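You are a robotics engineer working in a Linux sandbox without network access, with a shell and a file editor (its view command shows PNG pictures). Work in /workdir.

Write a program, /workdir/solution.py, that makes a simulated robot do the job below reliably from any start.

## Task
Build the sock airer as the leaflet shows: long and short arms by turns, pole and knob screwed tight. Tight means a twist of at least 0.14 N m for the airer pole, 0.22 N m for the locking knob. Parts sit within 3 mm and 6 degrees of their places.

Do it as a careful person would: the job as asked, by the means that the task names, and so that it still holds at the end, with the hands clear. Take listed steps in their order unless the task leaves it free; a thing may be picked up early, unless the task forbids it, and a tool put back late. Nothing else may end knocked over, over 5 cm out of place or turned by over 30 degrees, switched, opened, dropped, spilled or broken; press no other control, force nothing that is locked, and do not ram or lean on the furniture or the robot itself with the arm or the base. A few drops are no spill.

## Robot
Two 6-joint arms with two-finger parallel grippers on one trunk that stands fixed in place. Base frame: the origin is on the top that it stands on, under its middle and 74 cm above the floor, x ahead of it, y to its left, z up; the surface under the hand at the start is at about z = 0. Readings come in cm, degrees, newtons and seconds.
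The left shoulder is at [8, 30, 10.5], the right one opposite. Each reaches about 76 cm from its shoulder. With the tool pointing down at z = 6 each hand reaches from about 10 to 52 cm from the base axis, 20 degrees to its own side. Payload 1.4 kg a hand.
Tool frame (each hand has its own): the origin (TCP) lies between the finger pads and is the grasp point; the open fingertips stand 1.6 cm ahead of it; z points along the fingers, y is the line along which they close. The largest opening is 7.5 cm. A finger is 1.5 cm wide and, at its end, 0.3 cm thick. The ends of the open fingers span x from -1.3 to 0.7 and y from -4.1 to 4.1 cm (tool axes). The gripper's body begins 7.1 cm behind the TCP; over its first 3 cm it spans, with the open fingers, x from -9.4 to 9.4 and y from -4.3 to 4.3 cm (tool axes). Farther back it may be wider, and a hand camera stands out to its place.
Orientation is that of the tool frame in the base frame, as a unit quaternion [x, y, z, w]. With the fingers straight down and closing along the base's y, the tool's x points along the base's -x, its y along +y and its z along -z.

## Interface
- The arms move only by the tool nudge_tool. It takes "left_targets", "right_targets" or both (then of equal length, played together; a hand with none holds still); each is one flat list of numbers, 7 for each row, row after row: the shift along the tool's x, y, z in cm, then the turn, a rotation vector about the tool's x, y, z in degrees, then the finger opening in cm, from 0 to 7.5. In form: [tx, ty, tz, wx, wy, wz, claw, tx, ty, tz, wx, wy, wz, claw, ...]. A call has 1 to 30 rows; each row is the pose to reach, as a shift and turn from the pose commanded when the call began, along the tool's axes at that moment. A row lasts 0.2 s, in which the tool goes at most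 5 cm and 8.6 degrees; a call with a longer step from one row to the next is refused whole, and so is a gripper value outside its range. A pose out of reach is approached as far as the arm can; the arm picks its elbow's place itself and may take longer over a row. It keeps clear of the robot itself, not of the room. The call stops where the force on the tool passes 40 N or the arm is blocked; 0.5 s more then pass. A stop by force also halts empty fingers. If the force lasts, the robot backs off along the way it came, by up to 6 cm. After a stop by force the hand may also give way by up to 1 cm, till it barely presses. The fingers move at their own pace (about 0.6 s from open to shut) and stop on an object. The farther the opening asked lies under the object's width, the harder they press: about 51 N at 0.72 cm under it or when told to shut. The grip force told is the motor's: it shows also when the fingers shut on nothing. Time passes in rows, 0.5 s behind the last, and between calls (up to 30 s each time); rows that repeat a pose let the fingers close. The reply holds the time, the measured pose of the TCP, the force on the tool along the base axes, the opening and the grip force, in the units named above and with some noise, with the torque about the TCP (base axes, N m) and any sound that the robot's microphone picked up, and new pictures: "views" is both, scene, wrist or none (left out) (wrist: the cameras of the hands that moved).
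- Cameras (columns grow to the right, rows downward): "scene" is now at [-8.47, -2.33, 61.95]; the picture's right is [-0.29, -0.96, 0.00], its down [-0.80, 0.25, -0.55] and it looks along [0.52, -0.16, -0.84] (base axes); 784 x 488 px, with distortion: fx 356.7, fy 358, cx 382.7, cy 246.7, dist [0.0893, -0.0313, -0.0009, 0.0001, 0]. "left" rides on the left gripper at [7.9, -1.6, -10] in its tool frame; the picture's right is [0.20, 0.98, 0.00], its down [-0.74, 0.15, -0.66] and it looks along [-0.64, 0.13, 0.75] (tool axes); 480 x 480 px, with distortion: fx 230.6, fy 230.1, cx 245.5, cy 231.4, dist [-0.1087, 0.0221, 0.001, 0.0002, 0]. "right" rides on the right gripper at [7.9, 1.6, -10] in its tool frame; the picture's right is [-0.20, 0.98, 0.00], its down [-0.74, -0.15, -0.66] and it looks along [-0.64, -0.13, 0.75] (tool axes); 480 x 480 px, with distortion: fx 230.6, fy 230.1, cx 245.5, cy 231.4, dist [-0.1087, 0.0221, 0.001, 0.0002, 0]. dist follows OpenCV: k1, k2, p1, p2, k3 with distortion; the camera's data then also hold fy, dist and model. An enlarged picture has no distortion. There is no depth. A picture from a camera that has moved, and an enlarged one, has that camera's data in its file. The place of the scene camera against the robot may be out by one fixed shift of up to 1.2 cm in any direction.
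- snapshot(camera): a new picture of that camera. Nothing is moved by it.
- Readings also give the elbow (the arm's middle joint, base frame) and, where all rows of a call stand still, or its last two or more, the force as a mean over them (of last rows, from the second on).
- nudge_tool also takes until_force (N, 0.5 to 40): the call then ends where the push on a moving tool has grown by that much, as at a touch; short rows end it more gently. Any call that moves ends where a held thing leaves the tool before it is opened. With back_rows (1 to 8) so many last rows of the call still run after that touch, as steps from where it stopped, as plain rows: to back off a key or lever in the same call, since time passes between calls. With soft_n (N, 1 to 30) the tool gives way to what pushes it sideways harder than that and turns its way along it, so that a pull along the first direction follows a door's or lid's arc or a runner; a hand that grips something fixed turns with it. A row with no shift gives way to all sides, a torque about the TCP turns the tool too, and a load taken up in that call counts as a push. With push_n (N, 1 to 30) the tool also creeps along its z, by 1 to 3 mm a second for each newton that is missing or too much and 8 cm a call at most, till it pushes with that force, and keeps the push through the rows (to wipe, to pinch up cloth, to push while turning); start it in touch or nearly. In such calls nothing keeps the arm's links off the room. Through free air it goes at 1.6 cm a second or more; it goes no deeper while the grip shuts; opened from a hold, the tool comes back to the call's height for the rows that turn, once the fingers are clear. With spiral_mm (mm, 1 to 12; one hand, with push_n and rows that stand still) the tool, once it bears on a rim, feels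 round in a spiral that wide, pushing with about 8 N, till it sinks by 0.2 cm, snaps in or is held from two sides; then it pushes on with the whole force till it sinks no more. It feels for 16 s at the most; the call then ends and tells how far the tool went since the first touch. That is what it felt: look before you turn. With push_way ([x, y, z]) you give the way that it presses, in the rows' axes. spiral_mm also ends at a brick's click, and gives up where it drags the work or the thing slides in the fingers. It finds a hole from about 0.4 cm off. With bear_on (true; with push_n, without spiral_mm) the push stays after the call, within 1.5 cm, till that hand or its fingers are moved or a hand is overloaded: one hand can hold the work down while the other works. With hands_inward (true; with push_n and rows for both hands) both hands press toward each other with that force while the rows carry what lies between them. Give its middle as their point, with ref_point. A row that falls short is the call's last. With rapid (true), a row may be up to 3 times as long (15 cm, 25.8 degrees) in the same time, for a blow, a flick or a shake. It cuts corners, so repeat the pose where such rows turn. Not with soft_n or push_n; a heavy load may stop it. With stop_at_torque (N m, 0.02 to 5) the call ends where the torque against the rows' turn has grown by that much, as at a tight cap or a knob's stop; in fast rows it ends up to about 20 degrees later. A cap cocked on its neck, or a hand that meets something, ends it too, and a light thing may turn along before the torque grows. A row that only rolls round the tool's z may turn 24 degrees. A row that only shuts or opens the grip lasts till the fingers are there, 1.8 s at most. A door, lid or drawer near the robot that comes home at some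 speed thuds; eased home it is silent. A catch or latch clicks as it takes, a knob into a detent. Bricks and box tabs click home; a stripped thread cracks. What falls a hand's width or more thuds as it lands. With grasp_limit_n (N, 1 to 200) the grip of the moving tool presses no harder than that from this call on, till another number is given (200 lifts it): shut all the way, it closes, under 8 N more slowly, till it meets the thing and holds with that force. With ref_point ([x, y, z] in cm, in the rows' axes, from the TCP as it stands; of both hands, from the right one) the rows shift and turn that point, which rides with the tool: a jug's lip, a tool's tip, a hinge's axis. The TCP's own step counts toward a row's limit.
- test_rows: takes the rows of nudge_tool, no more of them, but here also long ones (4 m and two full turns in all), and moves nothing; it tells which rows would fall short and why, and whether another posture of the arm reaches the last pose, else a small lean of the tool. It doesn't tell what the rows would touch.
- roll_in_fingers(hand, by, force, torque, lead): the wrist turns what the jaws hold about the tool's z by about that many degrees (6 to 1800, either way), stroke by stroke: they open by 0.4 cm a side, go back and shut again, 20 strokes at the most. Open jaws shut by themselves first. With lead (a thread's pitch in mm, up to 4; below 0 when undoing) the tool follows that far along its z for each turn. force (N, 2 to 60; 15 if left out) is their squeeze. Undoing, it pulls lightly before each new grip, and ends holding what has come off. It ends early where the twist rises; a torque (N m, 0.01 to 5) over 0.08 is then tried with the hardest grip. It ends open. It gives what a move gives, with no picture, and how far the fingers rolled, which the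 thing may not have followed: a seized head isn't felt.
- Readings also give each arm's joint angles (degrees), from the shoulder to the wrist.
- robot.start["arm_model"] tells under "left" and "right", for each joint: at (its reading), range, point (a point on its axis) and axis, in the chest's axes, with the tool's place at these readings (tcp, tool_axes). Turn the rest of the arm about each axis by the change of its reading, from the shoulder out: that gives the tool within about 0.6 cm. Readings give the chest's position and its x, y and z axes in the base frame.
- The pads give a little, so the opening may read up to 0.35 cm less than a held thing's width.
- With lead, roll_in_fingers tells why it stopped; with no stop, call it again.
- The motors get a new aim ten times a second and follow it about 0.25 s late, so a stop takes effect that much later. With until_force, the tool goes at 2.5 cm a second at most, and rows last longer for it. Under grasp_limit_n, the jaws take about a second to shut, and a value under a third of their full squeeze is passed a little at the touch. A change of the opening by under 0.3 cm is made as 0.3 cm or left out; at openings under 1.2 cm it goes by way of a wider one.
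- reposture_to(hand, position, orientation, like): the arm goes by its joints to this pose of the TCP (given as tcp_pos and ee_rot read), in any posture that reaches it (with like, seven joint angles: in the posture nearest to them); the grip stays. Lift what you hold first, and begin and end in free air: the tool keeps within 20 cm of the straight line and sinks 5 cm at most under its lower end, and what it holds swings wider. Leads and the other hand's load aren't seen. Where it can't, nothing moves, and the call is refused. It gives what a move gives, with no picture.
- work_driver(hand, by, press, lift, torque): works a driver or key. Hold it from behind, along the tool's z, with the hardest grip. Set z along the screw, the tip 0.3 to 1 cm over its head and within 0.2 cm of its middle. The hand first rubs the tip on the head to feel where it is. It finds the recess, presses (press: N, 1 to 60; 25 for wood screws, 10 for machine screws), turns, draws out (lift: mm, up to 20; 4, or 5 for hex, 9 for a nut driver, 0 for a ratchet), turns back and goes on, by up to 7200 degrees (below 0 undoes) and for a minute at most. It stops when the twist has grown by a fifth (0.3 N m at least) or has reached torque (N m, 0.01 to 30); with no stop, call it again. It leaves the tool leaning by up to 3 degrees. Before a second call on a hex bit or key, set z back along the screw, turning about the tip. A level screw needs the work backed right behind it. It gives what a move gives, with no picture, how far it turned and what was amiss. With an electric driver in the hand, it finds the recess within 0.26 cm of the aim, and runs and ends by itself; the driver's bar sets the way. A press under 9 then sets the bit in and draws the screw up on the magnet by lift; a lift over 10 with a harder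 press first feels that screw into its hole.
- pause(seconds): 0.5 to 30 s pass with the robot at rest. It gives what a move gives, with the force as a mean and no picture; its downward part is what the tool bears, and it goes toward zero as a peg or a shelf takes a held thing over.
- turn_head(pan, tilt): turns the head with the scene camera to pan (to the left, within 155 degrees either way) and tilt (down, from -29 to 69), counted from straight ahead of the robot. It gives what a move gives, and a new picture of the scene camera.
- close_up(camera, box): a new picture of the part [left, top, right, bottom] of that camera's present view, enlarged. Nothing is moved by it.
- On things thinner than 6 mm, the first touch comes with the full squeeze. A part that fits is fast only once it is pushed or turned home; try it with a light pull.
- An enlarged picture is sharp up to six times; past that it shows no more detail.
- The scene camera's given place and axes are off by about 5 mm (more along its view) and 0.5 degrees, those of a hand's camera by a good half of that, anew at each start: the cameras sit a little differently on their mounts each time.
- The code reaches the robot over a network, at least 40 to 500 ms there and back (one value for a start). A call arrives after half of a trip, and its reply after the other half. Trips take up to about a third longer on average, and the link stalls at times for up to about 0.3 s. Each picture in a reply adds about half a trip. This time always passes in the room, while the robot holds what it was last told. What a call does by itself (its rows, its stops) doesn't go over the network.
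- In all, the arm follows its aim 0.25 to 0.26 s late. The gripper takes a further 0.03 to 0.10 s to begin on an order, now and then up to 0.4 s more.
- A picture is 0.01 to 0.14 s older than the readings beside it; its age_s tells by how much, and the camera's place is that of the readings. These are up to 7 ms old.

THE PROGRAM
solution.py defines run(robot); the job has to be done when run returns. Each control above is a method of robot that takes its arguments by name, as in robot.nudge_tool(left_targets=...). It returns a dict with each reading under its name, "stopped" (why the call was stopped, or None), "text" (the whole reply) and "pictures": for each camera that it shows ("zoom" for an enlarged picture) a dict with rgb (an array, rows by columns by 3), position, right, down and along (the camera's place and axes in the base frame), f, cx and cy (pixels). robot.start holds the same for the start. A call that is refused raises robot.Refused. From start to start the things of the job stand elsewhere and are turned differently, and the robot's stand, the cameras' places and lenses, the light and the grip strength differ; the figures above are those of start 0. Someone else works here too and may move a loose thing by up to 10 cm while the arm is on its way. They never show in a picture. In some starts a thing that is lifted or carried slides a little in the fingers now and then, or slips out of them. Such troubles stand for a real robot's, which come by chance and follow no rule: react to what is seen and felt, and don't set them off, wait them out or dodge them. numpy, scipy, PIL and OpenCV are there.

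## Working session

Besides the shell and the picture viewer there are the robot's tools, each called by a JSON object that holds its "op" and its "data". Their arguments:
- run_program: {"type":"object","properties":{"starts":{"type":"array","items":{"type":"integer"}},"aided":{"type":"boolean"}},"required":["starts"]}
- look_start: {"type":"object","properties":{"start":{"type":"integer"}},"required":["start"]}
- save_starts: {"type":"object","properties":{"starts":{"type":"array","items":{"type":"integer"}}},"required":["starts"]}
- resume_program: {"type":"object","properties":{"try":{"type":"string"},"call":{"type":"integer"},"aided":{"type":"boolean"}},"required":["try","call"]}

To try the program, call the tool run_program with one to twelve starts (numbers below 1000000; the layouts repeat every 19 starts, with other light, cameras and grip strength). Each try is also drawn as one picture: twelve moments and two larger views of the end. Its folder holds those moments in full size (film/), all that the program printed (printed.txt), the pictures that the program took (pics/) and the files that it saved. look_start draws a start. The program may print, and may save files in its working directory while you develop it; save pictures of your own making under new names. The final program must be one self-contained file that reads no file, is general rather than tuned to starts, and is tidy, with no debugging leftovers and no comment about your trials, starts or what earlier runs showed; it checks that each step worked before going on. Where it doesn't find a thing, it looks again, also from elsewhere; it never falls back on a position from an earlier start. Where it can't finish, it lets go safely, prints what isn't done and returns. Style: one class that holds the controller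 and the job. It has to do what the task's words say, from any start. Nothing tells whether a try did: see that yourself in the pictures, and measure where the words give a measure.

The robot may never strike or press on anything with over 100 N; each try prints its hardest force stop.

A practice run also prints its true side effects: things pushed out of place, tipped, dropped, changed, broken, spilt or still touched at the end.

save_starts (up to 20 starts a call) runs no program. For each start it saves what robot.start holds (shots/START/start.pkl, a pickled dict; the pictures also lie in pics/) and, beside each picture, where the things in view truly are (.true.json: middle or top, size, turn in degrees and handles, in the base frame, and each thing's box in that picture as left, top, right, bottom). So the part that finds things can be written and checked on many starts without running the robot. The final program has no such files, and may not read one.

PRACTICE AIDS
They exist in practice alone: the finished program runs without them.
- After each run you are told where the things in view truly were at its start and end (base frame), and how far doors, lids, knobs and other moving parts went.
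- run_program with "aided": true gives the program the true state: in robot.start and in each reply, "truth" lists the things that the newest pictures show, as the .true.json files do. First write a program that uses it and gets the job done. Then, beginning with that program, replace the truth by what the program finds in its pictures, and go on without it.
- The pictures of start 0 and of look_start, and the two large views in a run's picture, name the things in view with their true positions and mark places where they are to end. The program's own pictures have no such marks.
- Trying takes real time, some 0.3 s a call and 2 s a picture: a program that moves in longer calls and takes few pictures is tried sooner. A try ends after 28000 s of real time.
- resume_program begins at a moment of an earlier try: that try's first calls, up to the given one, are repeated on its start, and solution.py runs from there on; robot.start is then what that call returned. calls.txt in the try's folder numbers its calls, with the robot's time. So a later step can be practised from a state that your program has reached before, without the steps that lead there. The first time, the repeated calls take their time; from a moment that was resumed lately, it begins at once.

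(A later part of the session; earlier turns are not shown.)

```bash
cd /workdir; cat dev/p2_core.py
```

```text
class SockAirer:
    """The robot's controller and the job."""

    SLACK = sigmas(0.2, 0.2, 0.07, 0.07)

    def __init__(self, robot):
        self.robot = robot
        self.now = robot.start
        self.lenses = dict(robot.start["pictures"])
        self.shapes = make_shapes()
        self.holds = {kind: make_holds(kind) for kind in HANDLING}
        self.parts = {}
        self.seats = {}
        self.done = set()
        self.slots = {}
        self.x = np.zeros(0)
        self.cov = np.zeros((0, 0))
        self.arms = {}
        for hand in HANDS:
            self.add_arm(hand)
        self.add_state("scene", sigmas(0.5, 0.5, 0.8, 1.0))

    # ------------------------------------------------------------ the arms' geometry

    def add_arm(self, hand):
        """Sets up an arm and its errors. These may be large, but nearly cancel at the fingertips straight ahead."""
        model, chest = self.now["arm_model"][hand], np.array(self.now["chest position"])
        arm = self.arms[hand] = SimpleNamespace(
            zero=np.array(model["at"])[JOINTS], limits=np.array(model["range"])[JOINTS],
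            points=np.array(model["point"])[JOINTS] + chest, axes=unit(np.array(model["axis"])[JOINTS]),
            tool=pose(Rotation.from_matrix(np.transpose(model["tool_axes"])).as_matrix(), model["tcp"] + chest),
            angles=np.array(AHEAD), read=self.read_pose(hand), grip=OPEN, hold=None)
        arm.limits[2, 0] = 20
        arm.unfolded = self.unfold(hand, arm.tool)
        arm.senses = np.sign(wrap(self.unfold(hand, self.forward(hand, arm.zero + 5)[0]) - arm.unfolded))
        arm.mount = inv(arm.read) @ camera_pose(self.lenses[hand])
        self.add_state(hand + " base", sigmas(0.8, 0.5, 4, 4))
        self.add_state(hand + " joints", np.radians([0.7, 0.7, 1, 3.5, 3, 3]))
        self.add_state(hand + " gains", np.full(6, 0.007))
        self.add_state(hand + " slack", self.SLACK)
        self.add_state(hand + " mount", sigmas(0.3, 0.3, 0.15, 0.25))
        tips = adjoint(inv(self.forward(hand, arm.angles)[0]))[3:] @ self.frame(hand)[1]
        self.cov = self.solve(self.x, tips, np.eye(3) / 0.55 ** 2, np.zeros(3))
        arm.angles = np.array(self.now[hand + "_joint angles"])[JOINTS]

    def read_pose(self, hand):
        return pose(Rotation.from_quat(self.now[hand + "_ee_rot"]).as_matrix(), self.now[hand + "_tcp_pos"])

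    def forward(self, hand, angles):
        """The tool's pose at these joint angles, and the joints' points and axes."""
        arm, chain, points, axes = self.arms[hand], np.eye(4), [], []
        for point, axis, angle in zip(arm.points, arm.axes, np.radians(angles - arm.zero)):
            points.append(apply(chain, point))
            axes.append(chain[:3, :3] @ axis)
            spin = rot(axis * angle)
            chain = chain @ pose(spin, point - spin @ point)
        return chain @ arm.tool, np.array(points), np.array(axes)

    def joint_errors(self, hand, angles):
        return (np.degrees(self.state(hand + " joints"))
                + self.state(hand + " gains") * (angles - self.arms[hand].zero))

    def unfold(self, hand, tools):
        """The joints' angles for tool poses, each but for a constant; NaN where a pose is out of reach.
        Points in the plane of the arm are complex numbers."""
        arm = self.arms[hand]
        base, shoulder, elbow, knuckle = arm.points[:4]
        yaw, roll = apply(inv(arm.tool), arm.points[4:])

        def wrist_of(tool):
            place = tool[..., :3, :] @ [*roll[:2], yaw[2], 1] - base
            outward = unit(place * [1, 1, 0])
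            across = np.cross(UP, outward)
            pivot = np.cross(across, tool[..., :3, 2])
            plane = outward + 1j * UP
            return plane, across, pivot, (place * plane).sum(-1), (unit(pivot) * plane).sum(-1)

        plane, _, _, place, facing = wrist_of(arm.tool)
        shoulder, elbow, knuckle = (np.array([shoulder, elbow, knuckle]) - base) @ plane
        upper, fore, last = abs(elbow - shoulder), abs(knuckle - elbow), (place - knuckle) / facing
        plane, across, pivot, place, facing = wrist_of(tools)
        span = place - last * facing - shoulder
        cosine = (abs(span) ** 2 - upper ** 2 - fore ** 2) / (2 * upper * fore)
        bend = np.arccos(np.where(abs(cosine) < 1, cosine, np.nan))
        rise = np.angle(span) + np.arctan2(fore * np.sin(bend), upper + fore * np.cos(bend))
        x, y, z = np.moveaxis(tools[..., :3, :3], -1, 0)
        return np.degrees(np.stack([
            np.arctan2(plane[..., 1].real, plane[..., 0].real), -rise, bend, rise - bend - np.angle(facing),
            np.arctan2(norm(pivot, axis=-1), (across * z).sum(-1)),
            -np.arctan2((pivot * y).sum(-1), (pivot * x).sum(-1))], -1))

    def inverse(self, hand, goals):
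        """Joint readings that truly put the tool at poses, and the degrees left to the nearest limit."""
        arm = self.arms[hand]
        goals = inv(self.base_error(hand)) @ goals @ inv(from_step(self.state(hand + " slack")))
        middle = arm.limits.mean(1)
        angles = middle + wrap((self.unfold(hand, goals) - arm.unfolded) * arm.senses + arm.zero - middle)
        angles -= self.joint_errors(hand, angles) / (1 + self.state(hand + " gains"))
        room = np.minimum(angles - arm.limits[:, 0], arm.limits[:, 1] - angles).min(-1)
        return np.nan_to_num(angles), np.nan_to_num(room, nan=-90.0)

    def base_error(self, hand):
        base = shift(*self.arms[hand].points[0])
        return base @ from_step(self.state(hand + " base")) @ inv(base)

    def bearing(self, hand, position):
        offset = np.asarray(position)[:2] - self.arms[hand].points[0, :2]
        return np.degrees(np.arctan2(offset[1], offset[0]))

    # ------------------------------------------------------------ the filter

    def add_state(self, name, sigma):
        """Starts a block of six unknowns afresh."""
        if name not in self.slots:
            self.slots[name] = slice(len(self.x), len(self.x) + 6)
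            self.x, self.cov = np.pad(self.x, (0, 6)), np.pad(self.cov, (0, 6))
        at = self.slots[name]
        self.x[at] = self.cov[at] = self.cov[:, at] = 0
        self.loosen(name, sigma)

    def loosen(self, name, sigma, axes=np.eye(4)):
        """Adds doubt to a block; for a part it may be given in other axes that ride on it."""
        at, root = self.slots[name], adjoint(axes) * sigma
        if name in self.parts and not self.parts[name].shape.period:
            root[2] = 0
        self.cov[at, at] += root @ root.T

    def belief(self):
        return self.x.copy(), self.cov.copy(), dict(self.slots), {n: copy(p) for n, p in self.parts.items()}

    def believe(self, belief):
        self.x, self.cov, self.slots, self.parts = belief

    def state(self, name):
        return self.x[self.slots[name]]

    def put(self, name, parent, relative, sigma=np.zeros(6)):
        """Notes a part as standing free (parent None), in a hand or on another part."""
        self.parts[name] = SimpleNamespace(shape=self.shapes[kind_of(name)], parent=parent, pose=relative)
        self.add_state(name, sigma)

    def frame(self, name):
        """True pose of a hand, camera or part, and its twist for each unknown."""
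        twists = np.zeros((6, len(self.x)))
        if name is None:
            return np.eye(4), twists
        if name in HANDS:
            arm, base = self.arms[name], self.base_error(name)
            tool, points, axes = self.forward(name, arm.angles + self.joint_errors(name, arm.angles))
            joints = adjoint(base) @ np.vstack([axes.T, np.cross(points, axes).T])
            twists[:, self.slots[name + " base"]] = adjoint(base @ shift(*arm.points[0]))
            twists[:, self.slots[name + " joints"]] = joints
            twists[:, self.slots[name + " gains"]] = joints * np.radians(arm.angles - arm.zero)
            before, own = base @ tool @ inv(self.forward(name, arm.angles)[0]) @ arm.read, name + " slack"
        elif name == "scene camera":
            before, own = camera_pose(self.lenses["scene"]), "scene"
        elif name.endswith(" camera"):
            hand = name.split()[0]
            before, twists = self.frame(hand)
            before, own = before @ self.arms[hand].mount, hand + " mount"
        else:
            before, twists = self.frame(self.parts[name].parent)
            before, own = before @ self.parts[name].pose, name
        result = before @ from_step(self.state(own))
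        twists[:, self.slots[own]] = adjoint(result)
        return result, twists

    def where(self, name):
        return self.frame(name)[0]

    def relation(self, name, viewer):
        """A frame as seen from another, and its step (in its own axes) for each unknown."""
        (part, part_twists), (eye, eye_twists) = self.frame(name), self.frame(viewer)
        return inv(eye) @ part, adjoint(inv(part)) @ (part_twists - eye_twists)

    def solve(self, prior, slopes, weight, pull):
        """Kalman step for the evidence exp(pull.s - s.weight.s / 2) on the steps s = slopes (x - self.x)."""
        gain = self.cov @ slopes.T @ inv(np.eye(len(pull)) + weight @ slopes @ self.cov @ slopes.T)
        self.x = prior + gain @ (pull + weight @ slopes @ (self.x - prior))
        cov = self.cov - gain @ weight @ slopes @ self.cov
        return (cov + cov.T) / 2

    def screens(self, camera, name):
        """What may hide the part from the camera."""
        back = inv(self.where(camera + " camera"))
        found = [(gripper_solids(self.now[h + "_opening"]), back @ self.where(h)) for h in HANDS]
        shape = self.parts[name].shape
        target = apply(back @ self.where(name), shape.middle)
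        for other, part in self.parts.items():
            frame = back @ self.where(other)
            middle = apply(frame, part.shape.middle)
            nearest = target * np.clip(middle @ target / (target @ target), 0, 1)
            if other != name and norm(middle - nearest) < part.shape.radius + shape.radius:
                found.append((part.shape.solids, frame))
        return found

    def edges_of(self, name, camera, picture):
        seen_from = self.relation(name, camera + " camera")[0]
        return contour(self.parts[name].shape, seen_from, picture, self.screens(camera, name))

    def lock_on(self, camera, picture, names, prior):
        """Coarse search, part by part, for a start of the fine fit."""
        cov, distances = self.cov, None
        for name in names:
            shape = self.parts[name].shape
            seen_from, slopes = self.relation(name, camera + " camera")
            spread = slopes @ self.cov @ slopes.T
            points, tangents = self.edges_of(name, camera, picture)
            if len(points) < 25:
                continue
            sway = outline_pixels(points, tangents, seen_from, picture)[2]
            if np.percentile(((sway @ spread) * sway).sum(1), 80) < 1.5 ** 2:
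                continue
            if distances is None:
                distances = edge_distances(picture["rgb"])
            step, merit = search_pose(points, tangents, seen_from, spread, picture, distances)
            if shape.period == 45 and spread[2, 2] > np.radians(8) ** 2:
                screens = self.screens(camera, name)
                narrow = np.diag([1, 1, np.radians(5) / np.sqrt(spread[2, 2]), 1, 1, 1])
                for yaw in (-18, -9, 0, 9, 18):
                    start = seen_from @ turn("z", yaw)
                    back = adjoint(turn("z", -yaw)) @ narrow
                    other, better = search_pose(*contour(shape, start, picture, screens), start,
                                                back @ spread @ back.T, picture, distances)
                    if better > merit:
                        step, merit = to_step(turn("z", yaw) @ from_step(other)), better
            weight = sway.T @ sway * 3 / len(sway)
            self.cov = self.solve(self.x, slopes, weight, weight @ step)
        self.cov = cov

    def fit(self, camera, picture, names, need=0.4):
        """Fits the parts to a picture. The first must match well enough, or nothing is changed.
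        Gives the share of each part's edges that was found."""
        prior, image = self.x.copy(), picture["rgb"].astype(np.float32)
        self.lock_on(camera, picture, names, prior)
        shares, cov, edges = dict.fromkeys(names, 0.0), self.cov, {}
        for lap, reach in enumerate((7, 5, 4, 4, 3, 3)):
            if lap in (0, 3):
                edges = {n: self.edges_of(n, camera, picture) for n in names
                         if lap == 0 or shares[n] > 0.6 * need}
                edges = {n: e for n, e in edges.items() if len(e[0]) >= 25}
            if names[0] not in edges:
                break
            slopes, weight, pull = [], np.zeros((6 * len(edges),) * 2), []
            for k, (name, (points, tangents)) in enumerate(edges.items()):
                seen_from, slope = self.relation(name, camera + " camera")
                pixels, normals, sway = outline_pixels(points, tangents, seen_from, picture)
                offsets, found = find_edges(image, pixels, normals, reach)
                blur = 0.4 ** 2 + (0.008 * norm(sway[:, 3:], axis=1)) ** 2
                trust = found / (1 + offsets ** 2 / (blur + (reach / 5) ** 2)) / blur * min(0.25, 40 / len(points))
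                shares[name] = np.mean(found & (np.abs(offsets) < 0.6 + np.sqrt(blur)))
                weight[6 * k:6 * k + 6, 6 * k:6 * k + 6] = sway.T @ (trust[:, None] * sway)
                pull.append(sway.T @ (trust * offsets))
                slopes.append(slope)
            cov = self.solve(prior, np.vstack(slopes), weight, np.concatenate(pull))
        change = self.x - prior
        surprise = np.sqrt(change @ np.linalg.solve(self.cov + 1e-12 * np.eye(len(change)), change))
        self.note(camera, picture, shares, surprise)
        if names[0] not in edges or shares[names[0]] < need or surprise > 7 + len(edges):
            self.x = prior
            return {}
        self.cov = cov
        for name, part in self.parts.items():
            part.pose = part.pose @ from_step(self.state(name))
            self.x[self.slots[name]] = 0
        return {n: s for n, s in shares.items() if s >= need}

    def note(self, *what):
        pass

    def enlarge(self, camera, points, margin):
        """An enlarged picture round these points, or None where they are out of view."""
        lens = self.lenses[camera]
        local = apply(inv(self.where(camera + " camera")), np.atleast_2d(points))
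        pixels = project(lens, local)
        size = np.array(lens["rgb"].shape[1::-1])
        pad = lens["f"] * margin / np.maximum(local[:, 2:], 3)
        low, high = np.maximum((pixels - pad).min(0), 0), np.minimum((pixels + pad).max(0), size)
        if (high - low).min() < 12:
            return None
        half = np.maximum(high - low, size / 6) / 2
        middle = np.clip((low + high) / 2, half, size - half)
        window = [int(round(v)) for v in np.r_[middle - half, middle + half]]
        picture = self.robot.close_up(camera=camera, box=window)["pictures"]["zoom"]
        if camera in HANDS:
            self.arms[camera].read = camera_pose(picture) @ inv(self.arms[camera].mount)
        return picture

    def look(self, camera, names, points=None, margin=1.0, need=0.4):
        """Fits the parts to an enlarged picture of the points, or else of the whole first part."""
        if points is None:
            points = apply(self.where(names[0]), self.parts[names[0]].shape.edges[::20, :3])
        picture = self.enlarge(camera, points, margin)
        return {} if picture is None else self.fit(camera, picture, names, need)

    # ------------------------------------------------------------ moving

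    def take_readings(self, reply):
        self.now = reply
        for hand, arm in self.arms.items():
            angles = np.array(reply[hand + "_joint angles"])[JOINTS]
            travel = norm(angles - arm.angles)
            arm.angles, arm.read = angles, self.read_pose(hand)
            if travel > 0.15:
                keep, at = np.exp(-0.01 - travel / 50), self.slots[hand + " slack"]
                self.x[at] *= keep
                self.cov[at] *= keep
                self.cov[:, at] *= keep
                self.loosen(hand + " slack", self.SLACK * np.sqrt(1 - keep ** 2))

    def play(self, hand, postures, grip=None, **options):
        """Takes the arm through these joint readings, a row each. Tells whether a rise of the torque ended it."""
        arm = self.arms[hand]
        arm.grip = arm.grip if grip is None else grip
        start, reads = arm.read, [self.forward(hand, angles)[0] for angles in postures]
        for first in range(0, len(reads), 30):
            steps = [to_step(inv(start) @ read) for read in reads[first:first + 30]]
            targets = [round(float(v), 4) for step in steps for v in (*step[3:], *np.degrees(step[:3]), arm.grip)]
            start = reads[first + len(steps) - 1]
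            self.take_readings(self.robot.nudge_tool(**{hand + "_targets": targets}, **options))
            if self.now["stopped"]:
                if "torque" in self.now["stopped"] and "stop_at_torque" in options:
                    return True
                raise Setback(f"the {hand} arm was {self.now['stopped']}")
        return False

    @staticmethod
    def pace(poses, speed, spin):
        """Places along a path (in counts of its legs) that lie a row apart, with a soft start and end."""
        steps = [to_step(inv(a) @ b) for a, b in zip(poses, poses[1:])]
        marks = np.cumsum([0] + [max(norm(s[3:]) / speed, np.degrees(norm(s[:3])) / spin, 1e-6) for s in steps])
        count = int(np.ceil(marks[-1] + (1.4 if marks[-1] > 0.6 else 0)))
        strides = np.minimum(1, 0.4 * np.minimum(np.arange(1, count + 1), np.arange(count, 0, -1)))
        return np.interp(np.cumsum(strides) / strides.sum() * marks[-1], marks, np.arange(len(poses)))

    def move(self, hand, *goals, speed=2.0, spin=7.5, **options):
        """Takes the tool straight through true poses; speed and spin are for a row."""
        poses, rows = [self.where(hand), *goals], []
        for place in self.pace(poses, speed, spin):
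            leg = min(int(place), len(goals) - 1)
            rows.append(between(poses[leg], poses[leg + 1], place - leg))
        postures, room = self.inverse(hand, np.array(rows))
        if room.min() < -2:
            raise Setback(f"the {hand} hand can't reach that far")
        return self.play(hand, postures, **options)

    def held(self, hand):
        return next((name for name, part in self.parts.items() if part.parent == hand), None)

    def gripper(self, hand, opening):
        return gripper_spheres(opening, self.arms[hand].mount[:3, 3])

    def body(self, hand, angles, opening, ignore=()):
        """Spheres round the gripper and what it holds, and then round the arm down to its base."""
        tool, points, _ = self.forward(hand, angles + self.joint_errors(hand, angles))
        near = self.gripper(hand, opening)
        if self.held(hand) not in (None, *ignore):
            part = self.parts[self.held(hand)]
            near = np.vstack([near, np.c_[apply(part.pose, part.shape.cloud[:60]), np.full(60, 0.3)]])
        return placed(self.base_error(hand), np.vstack([
            placed(tool, near), [*points[4], 3.2], np.linspace([*points[3], 4.2], [*points[2], 4.6], 6),
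            np.linspace([*points[2], 3.6], [*points[1], 3.4], 8), [*points[0], 4.5]]))

    def gauge(self, hand, ignore=()):
        """A function of a posture: the gaps from its spheres to all things, and to the bench."""
        clouds = [apply(self.where(name), part.shape.cloud) for name, part in self.parts.items()
                  if name not in ignore and part.parent not in HANDS]
        things = cKDTree(np.vstack([[0, 0, 0], *clouds]), balanced_tree=False)
        other = OTHER[hand]
        robot = POST if other in ignore else np.vstack([
            POST, self.body(other, self.arms[other].angles, self.now[other + "_opening"], ignore)])

        def gaps(angles, opening):
            spheres = self.body(hand, angles, opening, ignore)
            at, radii = spheres[:, :3], spheres[:, 3]
            near = np.min([things.query(at, distance_upper_bound=10)[0] - radii,
                           (BENCH[1] - at[:, :2]).min(1) - radii, clearance(spheres, robot)], 0)
            near[:-16] = np.minimum(near[:-16], clearance(spheres[:-16], spheres[-9:]))
            return np.array([near, at[:, 2] - radii])
        return gaps

    def route(self, hand, end, opening):
        """Joint readings along a short, clear way to end. Only near its ends does the hand come close to things."""
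        start, gaps, limits = self.arms[hand].angles, self.gauge(hand), self.arms[hand].limits
        ends = np.array([gaps(start, opening), gaps(end, opening)]) - 0.25
        growth = np.r_[np.full(ends.shape[-1] - 16, 0.05), np.zeros(16)]
        rng = np.random.default_rng(0)

        def free(angles):
            need = ends + norm([start, end] - angles, axis=1)[:, None, None] * growth
            return (gaps(angles, opening) >= np.minimum(need.min(0), margin)).all()

        def advance(tree, target):
            way = min(tree, key=lambda way: norm(way[-1] - target))
            line = np.linspace(way[-1], target, int(norm(target - way[-1]) / 2.5) + 2)[1:]
            tree.append(way + list(takewhile(free, line)))
            return tree[-1]

        for margin, lap in product((2.8, 1.2), range(500)):
            if lap == 0:
                trees = [[start]], [[end]]
            stray = rng.normal(size=6) * [15, 16, 20, 25, 15, 20] + [0, -8, -14, 0, 0, 0]
            target = np.clip(start + rng.uniform() * (end - start) + (lap / 100) ** 0.4 * stray, *(limits + [4, -4]).T)
            way = advance(trees[lap % 2], target)
            rest = advance(trees[1 - lap % 2], way[-1])
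            if norm(rest[-1] - way[-1]) < 1e-6:
                break
        else:
            raise Setback(f"there is no clear way for the {hand} hand")
        path = np.array(way + rest[-2::-1])[::-1 if lap % 2 else 1]
        for _ in range(250 if lap else 0):
            first, last = np.sort(rng.integers(len(path), size=2))
            piece = path[first:last + 1]
            tauter = piece + (np.linspace(piece[0], piece[-1], len(piece)) - piece) * (rng.uniform(size=6) < 0.7)
            if all(map(free, rng.permutation(tauter[1:-1]))):
                piece[:] = tauter
        return path

    def travel(self, hand, goal, grip=None):
        """Takes the tool to a true pose round whatever is in the way."""
        end, room = self.inverse(hand, goal)
        if room < 0:
            raise Setback(f"the {hand} hand can't reach that far")
        if grip is not None and abs(grip - self.arms[hand].grip) > 0.3:
            self.set_grip(hand, grip)
        path = self.route(hand, end, self.now[hand + "_opening"])
        places = self.pace([self.forward(hand, angles)[0] for angles in path], 3.2, 7.0)
        self.play(hand, np.transpose([np.interp(places, np.arange(len(path)), joint) for joint in path.T]))

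    def set_grip(self, hand, opening, force=None):
        self.arms[hand].grip = opening
        options = {} if force is None else {"grasp_limit_n": force}
        self.take_readings(self.robot.nudge_tool(**{hand + "_targets": [0, 0, 0, 0, 0, 0, opening]}, **options))
        return self.now[hand + "_opening"]
```

```bash
cd /workdir; cat dev/p3_find.py dev/p4_take.py
```

```text
    # ------------------------------------------------------------ finding things

    def park(self, hand):
        """Takes an arm out of the way and out of the scene camera's view."""
        position, yaw = {"left": ((33, 33, 19), 5), "right": ((-10, -66, 17), -114)}[hand]
        if norm(self.where(hand)[:3, 3] - position) > 4:
            self.travel(hand, tool_pose(position, yaw, 20))

    def face(self, pan=-16, tilt=55):
        """Turns the head. Tells whether it had to move."""
        if norm(np.subtract(self.now["head pan, tilt"], (pan, tilt))) < 1:
            return False
        self.take_readings(self.robot.turn_head(pan=pan, tilt=tilt))
        self.loosen("scene", sigmas(0.3, 0.3, 0.3, 0.3))
        self.lenses["scene"] = self.now["pictures"]["scene"]
        return True

    def snapshot(self, camera):
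        return self.robot.snapshot(camera=camera)["pictures"][camera]

    def outlooks(self):
        """Pictures of the bench from ever more places: the head's camera first, then the hands'."""
        for hand in HANDS:
            self.park(hand)
        for head in ((-16, 55), (-45, 55), (20, 60)):
            yield "scene", self.lenses["scene"] if self.face(*head) else self.snapshot("scene")
        for hand, views in (("left", (((42, 14, 16), -75), ((20, 12, 16), -70))),
                            ("right", (((36, -56, 16), 45), ((14, -58, 16), 10)))):
            for position, yaw in views:
                self.travel(hand, tool_pose(position, yaw, 5))
                yield hand, self.snapshot(hand)
            self.park(hand)

    def covered(self, camera, picture, colour):
        """Which pixels show the robot, the leaflet or a known part of this colour."""
        mask = np.zeros(picture["rgb"].shape[:2], np.uint8)
        back = inv(self.where(camera + " camera"))
        spheres = np.vstack([self.body(h, self.arms[h].angles, self.now[h + "_opening"]) for h in HANDS] + [POST])
        clouds = [(spheres[:, :3], spheres[:, 3] + 0.6)]
        clouds += [(apply(self.where(name), part.shape.cloud), 0.45) for name, part in self.parts.items()
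                   if part.shape.colour in (colour, "paper") or colour == "paper"]
        for points, radii in clouds:
            local = apply(back, points)
            sizes = picture["f"] * radii / np.maximum(local[:, 2], 1)
            ahead = local[:, 2] > 4 + radii
            for pixel, size in zip(project(picture, local[ahead]).astype(int).tolist(), sizes[ahead]):
                cv2.circle(mask, pixel, int(size + 1), 1, -1)
        return mask > 0

    def rests(self, kind, fallen):
        """The ways a thing may lie: its pose, its turns about the vertical, and the doubt in a sighting of it.
        A fallen part may also be propped on something, or have stayed on top of the airer."""
        shape = self.shapes[kind]
        if kind == "leaflet":
            return [(shift(), range(-45, 46, 4), sigmas(0.3, 4, 1.5, 0.1))]
        if kind in ARM_LENGTH:
            rests = [(shift(-shape.middle[0], 0, RACK_TOP), range(0, 360, 6), sigmas(0.3, 4, 1, 0.03))]
        else:
            boarded = kind in ("pole", "knob")
            rests = [(shift(z=0.5 * boarded), [0], sigmas(0.05, 13, 2.5 if kind == "pole" else 1, 0.02 + boarded / 2))]
        for lie in tumbles(kind) if fallen and kind in HANDLING else ():
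            step = 6 if shape.radius > 5 else 20 if abs(lie[2, 2]) < 0.9 else 360
            yaws, spin = range(0, 360, step), min(0.6 * step, 13)
            rests.append((laid(shape, lie), yaws, sigmas(0.5, spin, 0.7, 0.03)))
            for level in (2.2, 20.0) if "hub" in self.done else (2.2,):
                rests.append((shift(z=level) @ laid(shape, lie), yaws, sigmas(11, 1.5 * spin, 0.6, 1.8)))
        return rests

    def sightings(self, kind, fallen, camera, picture):
        """Poses, the likeliest first, at which the picture's colours suggest a part of this kind."""
        shape, maps = self.shapes[kind], colour_maps(picture["rgb"])
        own = maps[shape.colour] * ~self.covered(camera, picture, shape.colour)
        around = 0.3 * (maps["wood"] - 1) - 0.7 * maps[shape.colour]
        near = cv2.dilate(own, np.ones((5, 5)))
        back = inv(self.where(camera + " camera"))
        pitch = 1.0 if kind in ("foot", "leaflet") else 0.4
        grid = np.stack(np.meshgrid(*map(np.arange, *BENCH, (pitch, pitch)), [0.0]), -1).reshape(-1, 3)
        found = []
        for number, (rest, yaws, sigma) in enumerate(self.rests(kind, fallen)):
            middle = apply(rest, shape.sketch[:CORE]).mean(0)
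            places = grid if middle[2] < 18 else grid[norm(grid - self.where("foot")[:3, 3], axis=1) < 11]
            places = places[sample(near, project(picture, apply(back, places + UP * middle[2]))) > 0.6]
            for yaw in yaws if len(places) else ():
                lie = turn("z", yaw) @ shift(*-middle[:2]) @ rest
                scores = likeness(picture, own, around, apply(back, places[:, None] + apply(lie, shape.sketch)))
                for _ in range(4):
                    best = scores.argmax()
                    found.append(SimpleNamespace(
                        score=scores[best], rest=number, yaw=yaw, sigma=sigma, pose=shift(*places[best]) @ lie,
                        ray=unit(apply(back, places[best] + UP * middle[2]))))
                    scores[norm(places - places[best], axis=1) < 3] = -1
        return sorted((guess for guess in found if guess.score > 0.2), key=lambda guess: -guess.score)

    def weigh(self, name, guess, camera, picture):
        """Fits a guess to a picture. Gives the evidence for it and the belief that would follow."""
        before, evidence = self.belief(), 0.0
        self.put(name, None, guess.pose)
        middle, propped = apply(guess.pose, self.parts[name].shape.middle), guess.sigma[5] > 1
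        axes = pointing(middle, middle - self.where(camera + " camera")[:3, 3] if propped else UP)
        self.loosen(name, guess.sigma, inv(guess.pose) @ axes)
        self.loosen(name, sigmas(0, 13 * (self.parts[name].shape.period == 45), 0, 0))
        share = self.fit(camera, picture, [name], need=0.55).get(name, 0)
        if share:
            evidence = (share - 0.4) * len(self.edges_of(name, camera, picture)[0]) * (0.88 if propped else 1)
        after = self.belief()
        self.believe(before)
        return evidence, after

    def identify(self, name, fallen, camera, picture):
        """Checks the likeliest sightings by a close look each. Tells whether the part was found."""
        shape = self.shapes[kind_of(name)]
        found = self.sightings(kind_of(name), fallen, camera, picture)
        for _ in range(4):
            if not found:
                break
            first, guesses, others = found[0], [], []
            distance = norm(apply(first.pose, shape.middle) - self.where(camera + " camera")[:3, 3])
            for guess in found:
                if norm(guess.ray - first.ray) * distance > 2.5:
                    others.append(guess)
                elif guess.score > first.score - 0.3 and all(
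                        guess.rest != other.rest or abs(wrap(guess.yaw - other.yaw)) > 30 for other in guesses):
                    guesses.append(guess)
            found = others
            zoom = self.enlarge(camera, apply(first.pose, shape.sketch), 1 + 1.5 * first.sigma[3])
            trials = [self.weigh(name, guess, camera, zoom) for guess in guesses[:40]] if zoom else []
            evidence, belief = max(trials, key=lambda trial: trial[0], default=(0, None))
            if evidence:
                self.believe(belief)
                return True
        return False

    def find(self, wanted, others=(), fallen=True):
        """Looks for a thing till it is found, and for the others on the way."""
        for camera, picture in self.outlooks():
            for name in (wanted, *others):
                if name not in self.parts:
                    self.identify(name, fallen, camera, picture)
            if wanted in self.parts:
                break
        self.face()
        if wanted not in self.parts:
            raise Setback(f"the {wanted} is nowhere to be seen")

    def survey(self):
        """Finds the parts as they are laid out, and notes the fixtures that they stand on."""
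        self.find("foot", ["leaflet", "pole", "hub", "cover", *ARMS, "knob"], fallen=False)
        for kind in ARM_LENGTH:
            arms = [self.where(name) for name in ARMS if kind in name and name in self.parts]
            if arms:
                middle = np.mean(arms, 0)
                self.put("rack " + kind, None, upright((*middle[:2, 3], 0), heading(middle)))
        if "pole" in self.parts and "rack short" in self.parts:
            under = upright((*self.where("pole")[:2, 3], 0), heading(self.where("rack short")))
            self.put("board", None, under @ shift(y=7.5))

    def spot(self, name, camera, doubts, need=0.55):
        """Looks at a known part, allowing for ever greater doubts. Tells whether it is there."""
        for sigma in doubts:
            before = self.belief()
            self.loosen(name, sigma, pointing(self.parts[name].shape.middle, self.where(name)[2, :3]))
            if self.look(camera, [name], margin=1.5 + 1.5 * sigma[3], need=need):
                return True
            self.believe(before)
        return False

    def read_hub(self):
        """Sees by the blue arms on it how the hub is turned."""
        arms = [name for name in self.mounted() if name in ARMS]
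        picture, hub = self.snapshot("scene"), self.where("hub")
        maps, back = colour_maps(picture["rgb"]), inv(self.where("scene camera"))
        yaws, scores = np.arange(-180, 180, 2), 0
        for name in arms:
            shape = self.parts[name].shape
            sketches = [apply(back @ hub @ turn("z", yaw) @ self.seats[name], shape.sketch) for yaw in yaws]
            scores += likeness(picture, maps[shape.colour], -0.7 * maps[shape.colour], np.array(sketches))
        self.parts["hub"].pose = self.parts["hub"].pose @ turn("z", yaws[np.argmax(scores - np.abs(yaws) / 900)])
        self.loosen("hub", sigmas(0.5, 2.5, 0.02, 0.01))

    # ------------------------------------------------------------ taking and setting down

    def away(self, hand, goal, back=0.0, up=0.0):
        """goal drawn back along the fingers and raised, leaning outward where the arm is short of reach."""
        plane = upright(goal[:3, 3], self.bearing(hand, goal[:3, 3]))
        places = []
        for rate in (0, 0.7, 1.4, 2.1):
            place = shift(z=up) @ plane @ turn("y", -rate * (back + up)) @ inv(plane) @ goal @ shift(z=-back)
            places.append((self.inverse(hand, place)[1], place))
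            if places[-1][0] > 8:
                break
        return max(places, key=lambda p: p[0])[1]

    def ease(self, hand, goal, gaps, opening, margin=0.0):
        """How freely the hand can come to goal and leave it; below 0 it can't."""
        worst = 1.5
        for back, up in ((0, 0), (8, 0), (3, 0), (0, 1.5), (4, 1.5)):
            angles, room = self.inverse(hand, self.away(hand, goal, back, up) if back + up else goal)
            things, bench = gaps(angles, opening)[:, :-3] - margin
            worst = min(worst, (room - 3) / 10, things[:20].min() + 0.1, things[20:].min() - 0.2,
                        bench[20:].min() - 0.5)
            if worst < 0:
                break
        return worst

    def clears(self, hand, name, hold, place):
        """Whether the gripper stays above whatever the part lies on at this place."""
        spheres = placed(place @ hold.pose, self.gripper(hand, hold.gape))
        bottoms = spheres[:, 2] - spheres[:, 3]
        return bottoms[20:].min() > 0.5 and bottoms.min() > lowest(self.parts[name].shape, place) + 0.05

    def apart(self, left, right):
        """The gap between the grippers as they come to, and leave, these two holds on one part."""
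        sweeps = [np.vstack([placed(hold.pose @ shift(z=-back), self.gripper(hand, opening)) for back, opening
                             in ((0, hold.width), (0, hold.gape), (2, hold.gape), (5, hold.gape))])
                  for hand, hold in zip(HANDS, (left, right))]
        return clearance(*sweeps).min()

    def detour(self, hand, name, hold):
        """What it would still take to get from this hold to a proper one in the right hand."""
        if hand == "right" and hold.proper:
            return 0
        if name not in ARMS and hold.pose[2, 0] > -0.2 and self.clears(hand, name, hold, np.eye(4)):
            return 3
        if hand == "left" and (name not in ARMS or self.apart(hold, self.holds["long"][0]) > 0.5):
            return 5
        return 8 + (hand == "left")

    def choose(self, name, place, proper=False):
        """The best hand and hold to take a part from this place, if there is one."""
        options = []
        for hand in ["right"] if proper else HANDS:
            gaps, bearing = self.gauge(hand, ignore=(name, *HANDS)), self.bearing(hand, place[:3, 3])
            for hold in self.holds[kind_of(name)]:
                tool = place @ hold.pose
                aside = abs(wrap(tool_yaw(tool) - bearing))
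                if hold.proper >= proper and tool[2, 2] < -0.5 and aside < 120 and self.clears(hand, name, hold, place):
                    options.append((self.detour(hand, name, hold) + hold.cost + aside / 150, hand, hold, gaps))
        best, least = None, np.inf
        for cost, hand, hold, gaps in sorted(options, key=lambda option: option[0]):
            ease = self.ease(hand, place @ hold.pose, gaps, hold.gape) if cost - 1.5 < least else -1
            if ease >= 0 and cost - ease < least:
                best, least = (hand, hold), cost - ease
        return best

    def pads(self, hand, name):
        """The frame between the pads, on the part that they hold."""
        return self.relation(hand, name)[0] @ shift(z=self.arms[hand].hold.depth)

    def pick(self, hand, name, hold):
        """Takes a part from where it lies, or from the other hand."""
        giver = self.parts[name].parent
        if giver is None:
            self.park(OTHER[hand])
        self.arms[hand].hold = hold
        self.travel(hand, self.away(hand, self.where(name) @ hold.pose, 8), hold.gape)
        for back in (3, 0):
            if not self.spot(name, hand, [np.zeros(6), sigmas(2, 4, 1.0, 0.5)], need=0.5):
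                raise Setback(f"the {name} isn't where it was")
            goal = self.where(name) @ hold.pose
            if back and self.ease(hand, goal, self.gauge(hand, ignore=(name, *HANDS)), hold.gape) < -0.3:
                raise Setback(f"the {name} has to be taken another way")
            self.move(hand, self.away(hand, goal, back), speed=1.2)
        for _ in range(2):
            if norm((goal - self.where(hand))[:3, 3]) > 0.17:
                self.move(hand, goal)
        self.note_state("at", name, hand)
        if abs(self.set_grip(hand, 0, 40) - hold.width) > 0.4:
            raise Setback(f"the {hand} hand missed the {name}")
        self.note_state("shut", name, hand)
        seen = self.relation(hand, name)[0]
        held = turn("z", 0 if name in ARMS else wrap(tool_yaw(seen) - tool_yaw(hold.pose))) @ hold.pose
        slid = to_step(inv(held) @ seen) * [0, 1, 0, 1, 0, 1]
        self.put(name, hand, inv(held @ from_step(slid)), sigmas(0.3, 0.3, 0.02, 0.02))
        self.loosen(name, [0, 0.03, 0, 0.1, 0, 0.1], self.pads(hand, name))
        if giver:
            self.withdraw(giver)
        else:
            here, up = self.where(hand), HANDLING[kind_of(name)].clear if self.where(name)[2, 3] > 15 else 1.5
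            self.move(hand, self.away(hand, here, up=up), self.away(hand, here, 4, up), speed=1.0)
        self.check_hold(hand, name)

    def grips(self, hand):
        return self.now[hand + "_grip_force"] > 8 and self.now[hand + "_opening"] > 0.5

    def check_hold(self, hand, name):
        """Makes sure that the part is in the hand, and sees how it lies there."""
        if not self.grips(hand):
            raise Setback(f"the {name} slipped out of the {hand} hand")
        for slide in (0.1, 0.6, 1.2):
            self.loosen(name, np.array([0.02, 0.35, 0.02, 1, 0.1, 1]) * slide, self.pads(hand, name))
            if self.look(hand, [name], margin=1 + 2 * slide, need=0.65):
                return self.note_state("held", name, hand)
        raise Setback(f"the {name} isn't in the {hand} hand as it was")

    def ready(self, name):
        """Whether the part lies in the right hand as it has to for fitting."""
        hold, how = self.arms["right"].hold, HANDLING[kind_of(name)]
        if self.parts[name].parent != "right" or not hold.proper:
            return False
        pads = self.pads("right", name)
        return abs(lean(pads) - lean(hold.pose)) < 9 and norm(pads[:3, 3] - how.point) < 1.3

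    def withdraw(self, hand, distance=6):
        self.set_grip(hand, self.arms[hand].hold.gape)
        self.move(hand, self.away(hand, self.where(hand), distance), speed=1.5)

    def free_places(self, hand, name, lie):
        """Poses on free bench, the nearest first, at which the hand can leave its part in this attitude."""
        shape, gape = self.parts[name].shape, self.arms[hand].hold.gape
        lie, grasp = laid(shape, lie), self.relation(hand, name)[0]
        gaps = self.gauge(hand, ignore=(name, *HANDS))
        things = np.vstack([apply(self.where(n), p.shape.cloud) for n, p in self.parts.items() if n != name])
        spots = np.stack(np.meshgrid(np.arange(16, 56, 2.5), np.arange(-66, 30, 2.5)), -1).reshape(-1, 2)
        free = cKDTree(things[:, :2]).query(spots)[0] - norm(apply(lie, shape.cloud)[:, :2], axis=1).max()
        costs = (norm(spots - self.where(name)[:2, 3], axis=1) - 3 * np.minimum(free, 5)
                 + 3 * np.maximum(abs(norm(spots - self.arms["right"].points[0, :2], axis=1) - 33) - 9, 0))
        for k, aside in product(np.argsort(costs), (0, -30, 30)):
            place = upright((*spots[k], 0), self.bearing(hand, spots[k]) + aside - tool_yaw(lie @ grasp)) @ lie
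            if free[k] > 1.5 and self.ease(hand, place @ grasp, gaps, gape) > 0.3:
                yield place

    def lower(self, hand, name, place, height):
        self.move(hand, shift(z=height) @ place @ self.relation(hand, name)[0], speed=0.6)
        self.note_state("down", name, None)
        self.put(name, None, place, sigmas(0.05, 3, 0.4, 0.02))
        self.withdraw(hand)

    def stand(self, hand, name):
        """Stands the held part where the right hand can take it properly. Tells whether there was such a place."""
        for place in islice(self.free_places(hand, name, np.eye(4)), 60):
            if self.choose(name, place, proper=True):
                self.travel(hand, shift(z=3) @ place @ self.relation(hand, name)[0])
                self.check_hold(hand, name)
                self.lower(hand, name, place, -0.15)
                if not self.spot(name, hand, [np.zeros(6)], need=0.5):
                    raise Setback(f"the {name} doesn't stand as it was set down")
                return True
        return False

    def put_away(self, hand):
        """Lays the held part on free bench from just above it, with the fingers pointing down."""
        name = self.held(hand)
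        lie = tool_pose((0, 0, 0), 0, 20) @ self.relation(name, hand)[0]
        for place in islice(self.free_places(hand, name, lie), 1):
            self.travel(hand, shift(z=4) @ place @ self.relation(hand, name)[0])
            self.lower(hand, name, place, 0.3)
            del self.parts[name]

    def meeting(self, name, holds):
        """A low pose in free air at which both hands can have these holds on the part, if there is one."""
        rng = np.random.default_rng(0)
        places = np.tile(np.eye(4), (20000, 1, 1))
        places[:, :3, :3] = Rotation.random(len(places), random_state=rng).as_matrix()
        places[:, :3, 3] = rng.uniform((14, -12, 6), (46, 22, 32), (len(places), 3))
        merit = np.full(len(places), 1.5)
        for (hand, hold), back in product(holds.items(), (0, 8)):
            merit = np.minimum(merit, (self.inverse(hand, places @ hold.pose @ shift(z=-back))[1] - 8) / 10)
            places, merit = places[merit > 0], merit[merit > 0]
        gaps = {hand: self.gauge(hand, ignore=(name, *HANDS)) for hand in HANDS}
        for place in places[np.argsort(places[:, 2, 3] / 15 - merit)[:300]]:
            if lowest(self.parts[name].shape, place) > 6 and all(
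                    self.ease(hand, place @ hold.pose, gaps[hand], hold.gape, 1.5) > 0 for hand, hold in holds.items()):
                bodies = [self.body(hand, self.inverse(hand, place @ hold.pose)[0], hold.gape, (name,))
                          for hand, hold in holds.items()]
                if min(clearance(a[-16:], b).min() for a, b in (bodies, bodies[::-1])) > 2:
                    return place
        return None

    def hand_over(self, giver, name):
        """Passes the part to the other hand, for a better hold. Tells whether there was a way to."""
        taker, mine = OTHER[giver], copy(self.arms[giver].hold)
        mine.pose, options = self.relation(giver, name)[0], []
        for hold in self.holds[kind_of(name)]:
            holds = {giver: mine, taker: hold}
            gap = self.apart(holds["left"], holds["right"])
            if gap > 0.3:
                options.append((self.detour(taker, name, hold) + hold.cost - min(gap, 1.2), holds))
        for _, holds in sorted(options, key=lambda option: option[0])[:25]:
            place = self.meeting(name, holds)
            if place is not None:
                self.park(taker)
                self.travel(giver, place @ mine.pose)
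                self.check_hold(giver, name)
                self.pick(taker, name, holds[taker])
                return True
        return False

    def fetch(self, name):
        """Gets the part into the right hand, held as it has to be for fitting."""
        for _ in range(7):
            if name not in self.parts:
                self.find(name, ORDER)
            hand = self.parts[name].parent
            if self.ready(name):
                return self.park("left")
            if hand is None:
                choice = self.choose(name, self.where(name))
                if not choice:
                    raise Setback(f"neither hand can take the {name}")
                self.pick(choice[0], name, choice[1])
            elif not (name not in ARMS and self.stand(hand, name) or self.hand_over(hand, name)):
                self.put_away(hand)
        raise Setback(f"the {name} can't be got into the right hold")
```

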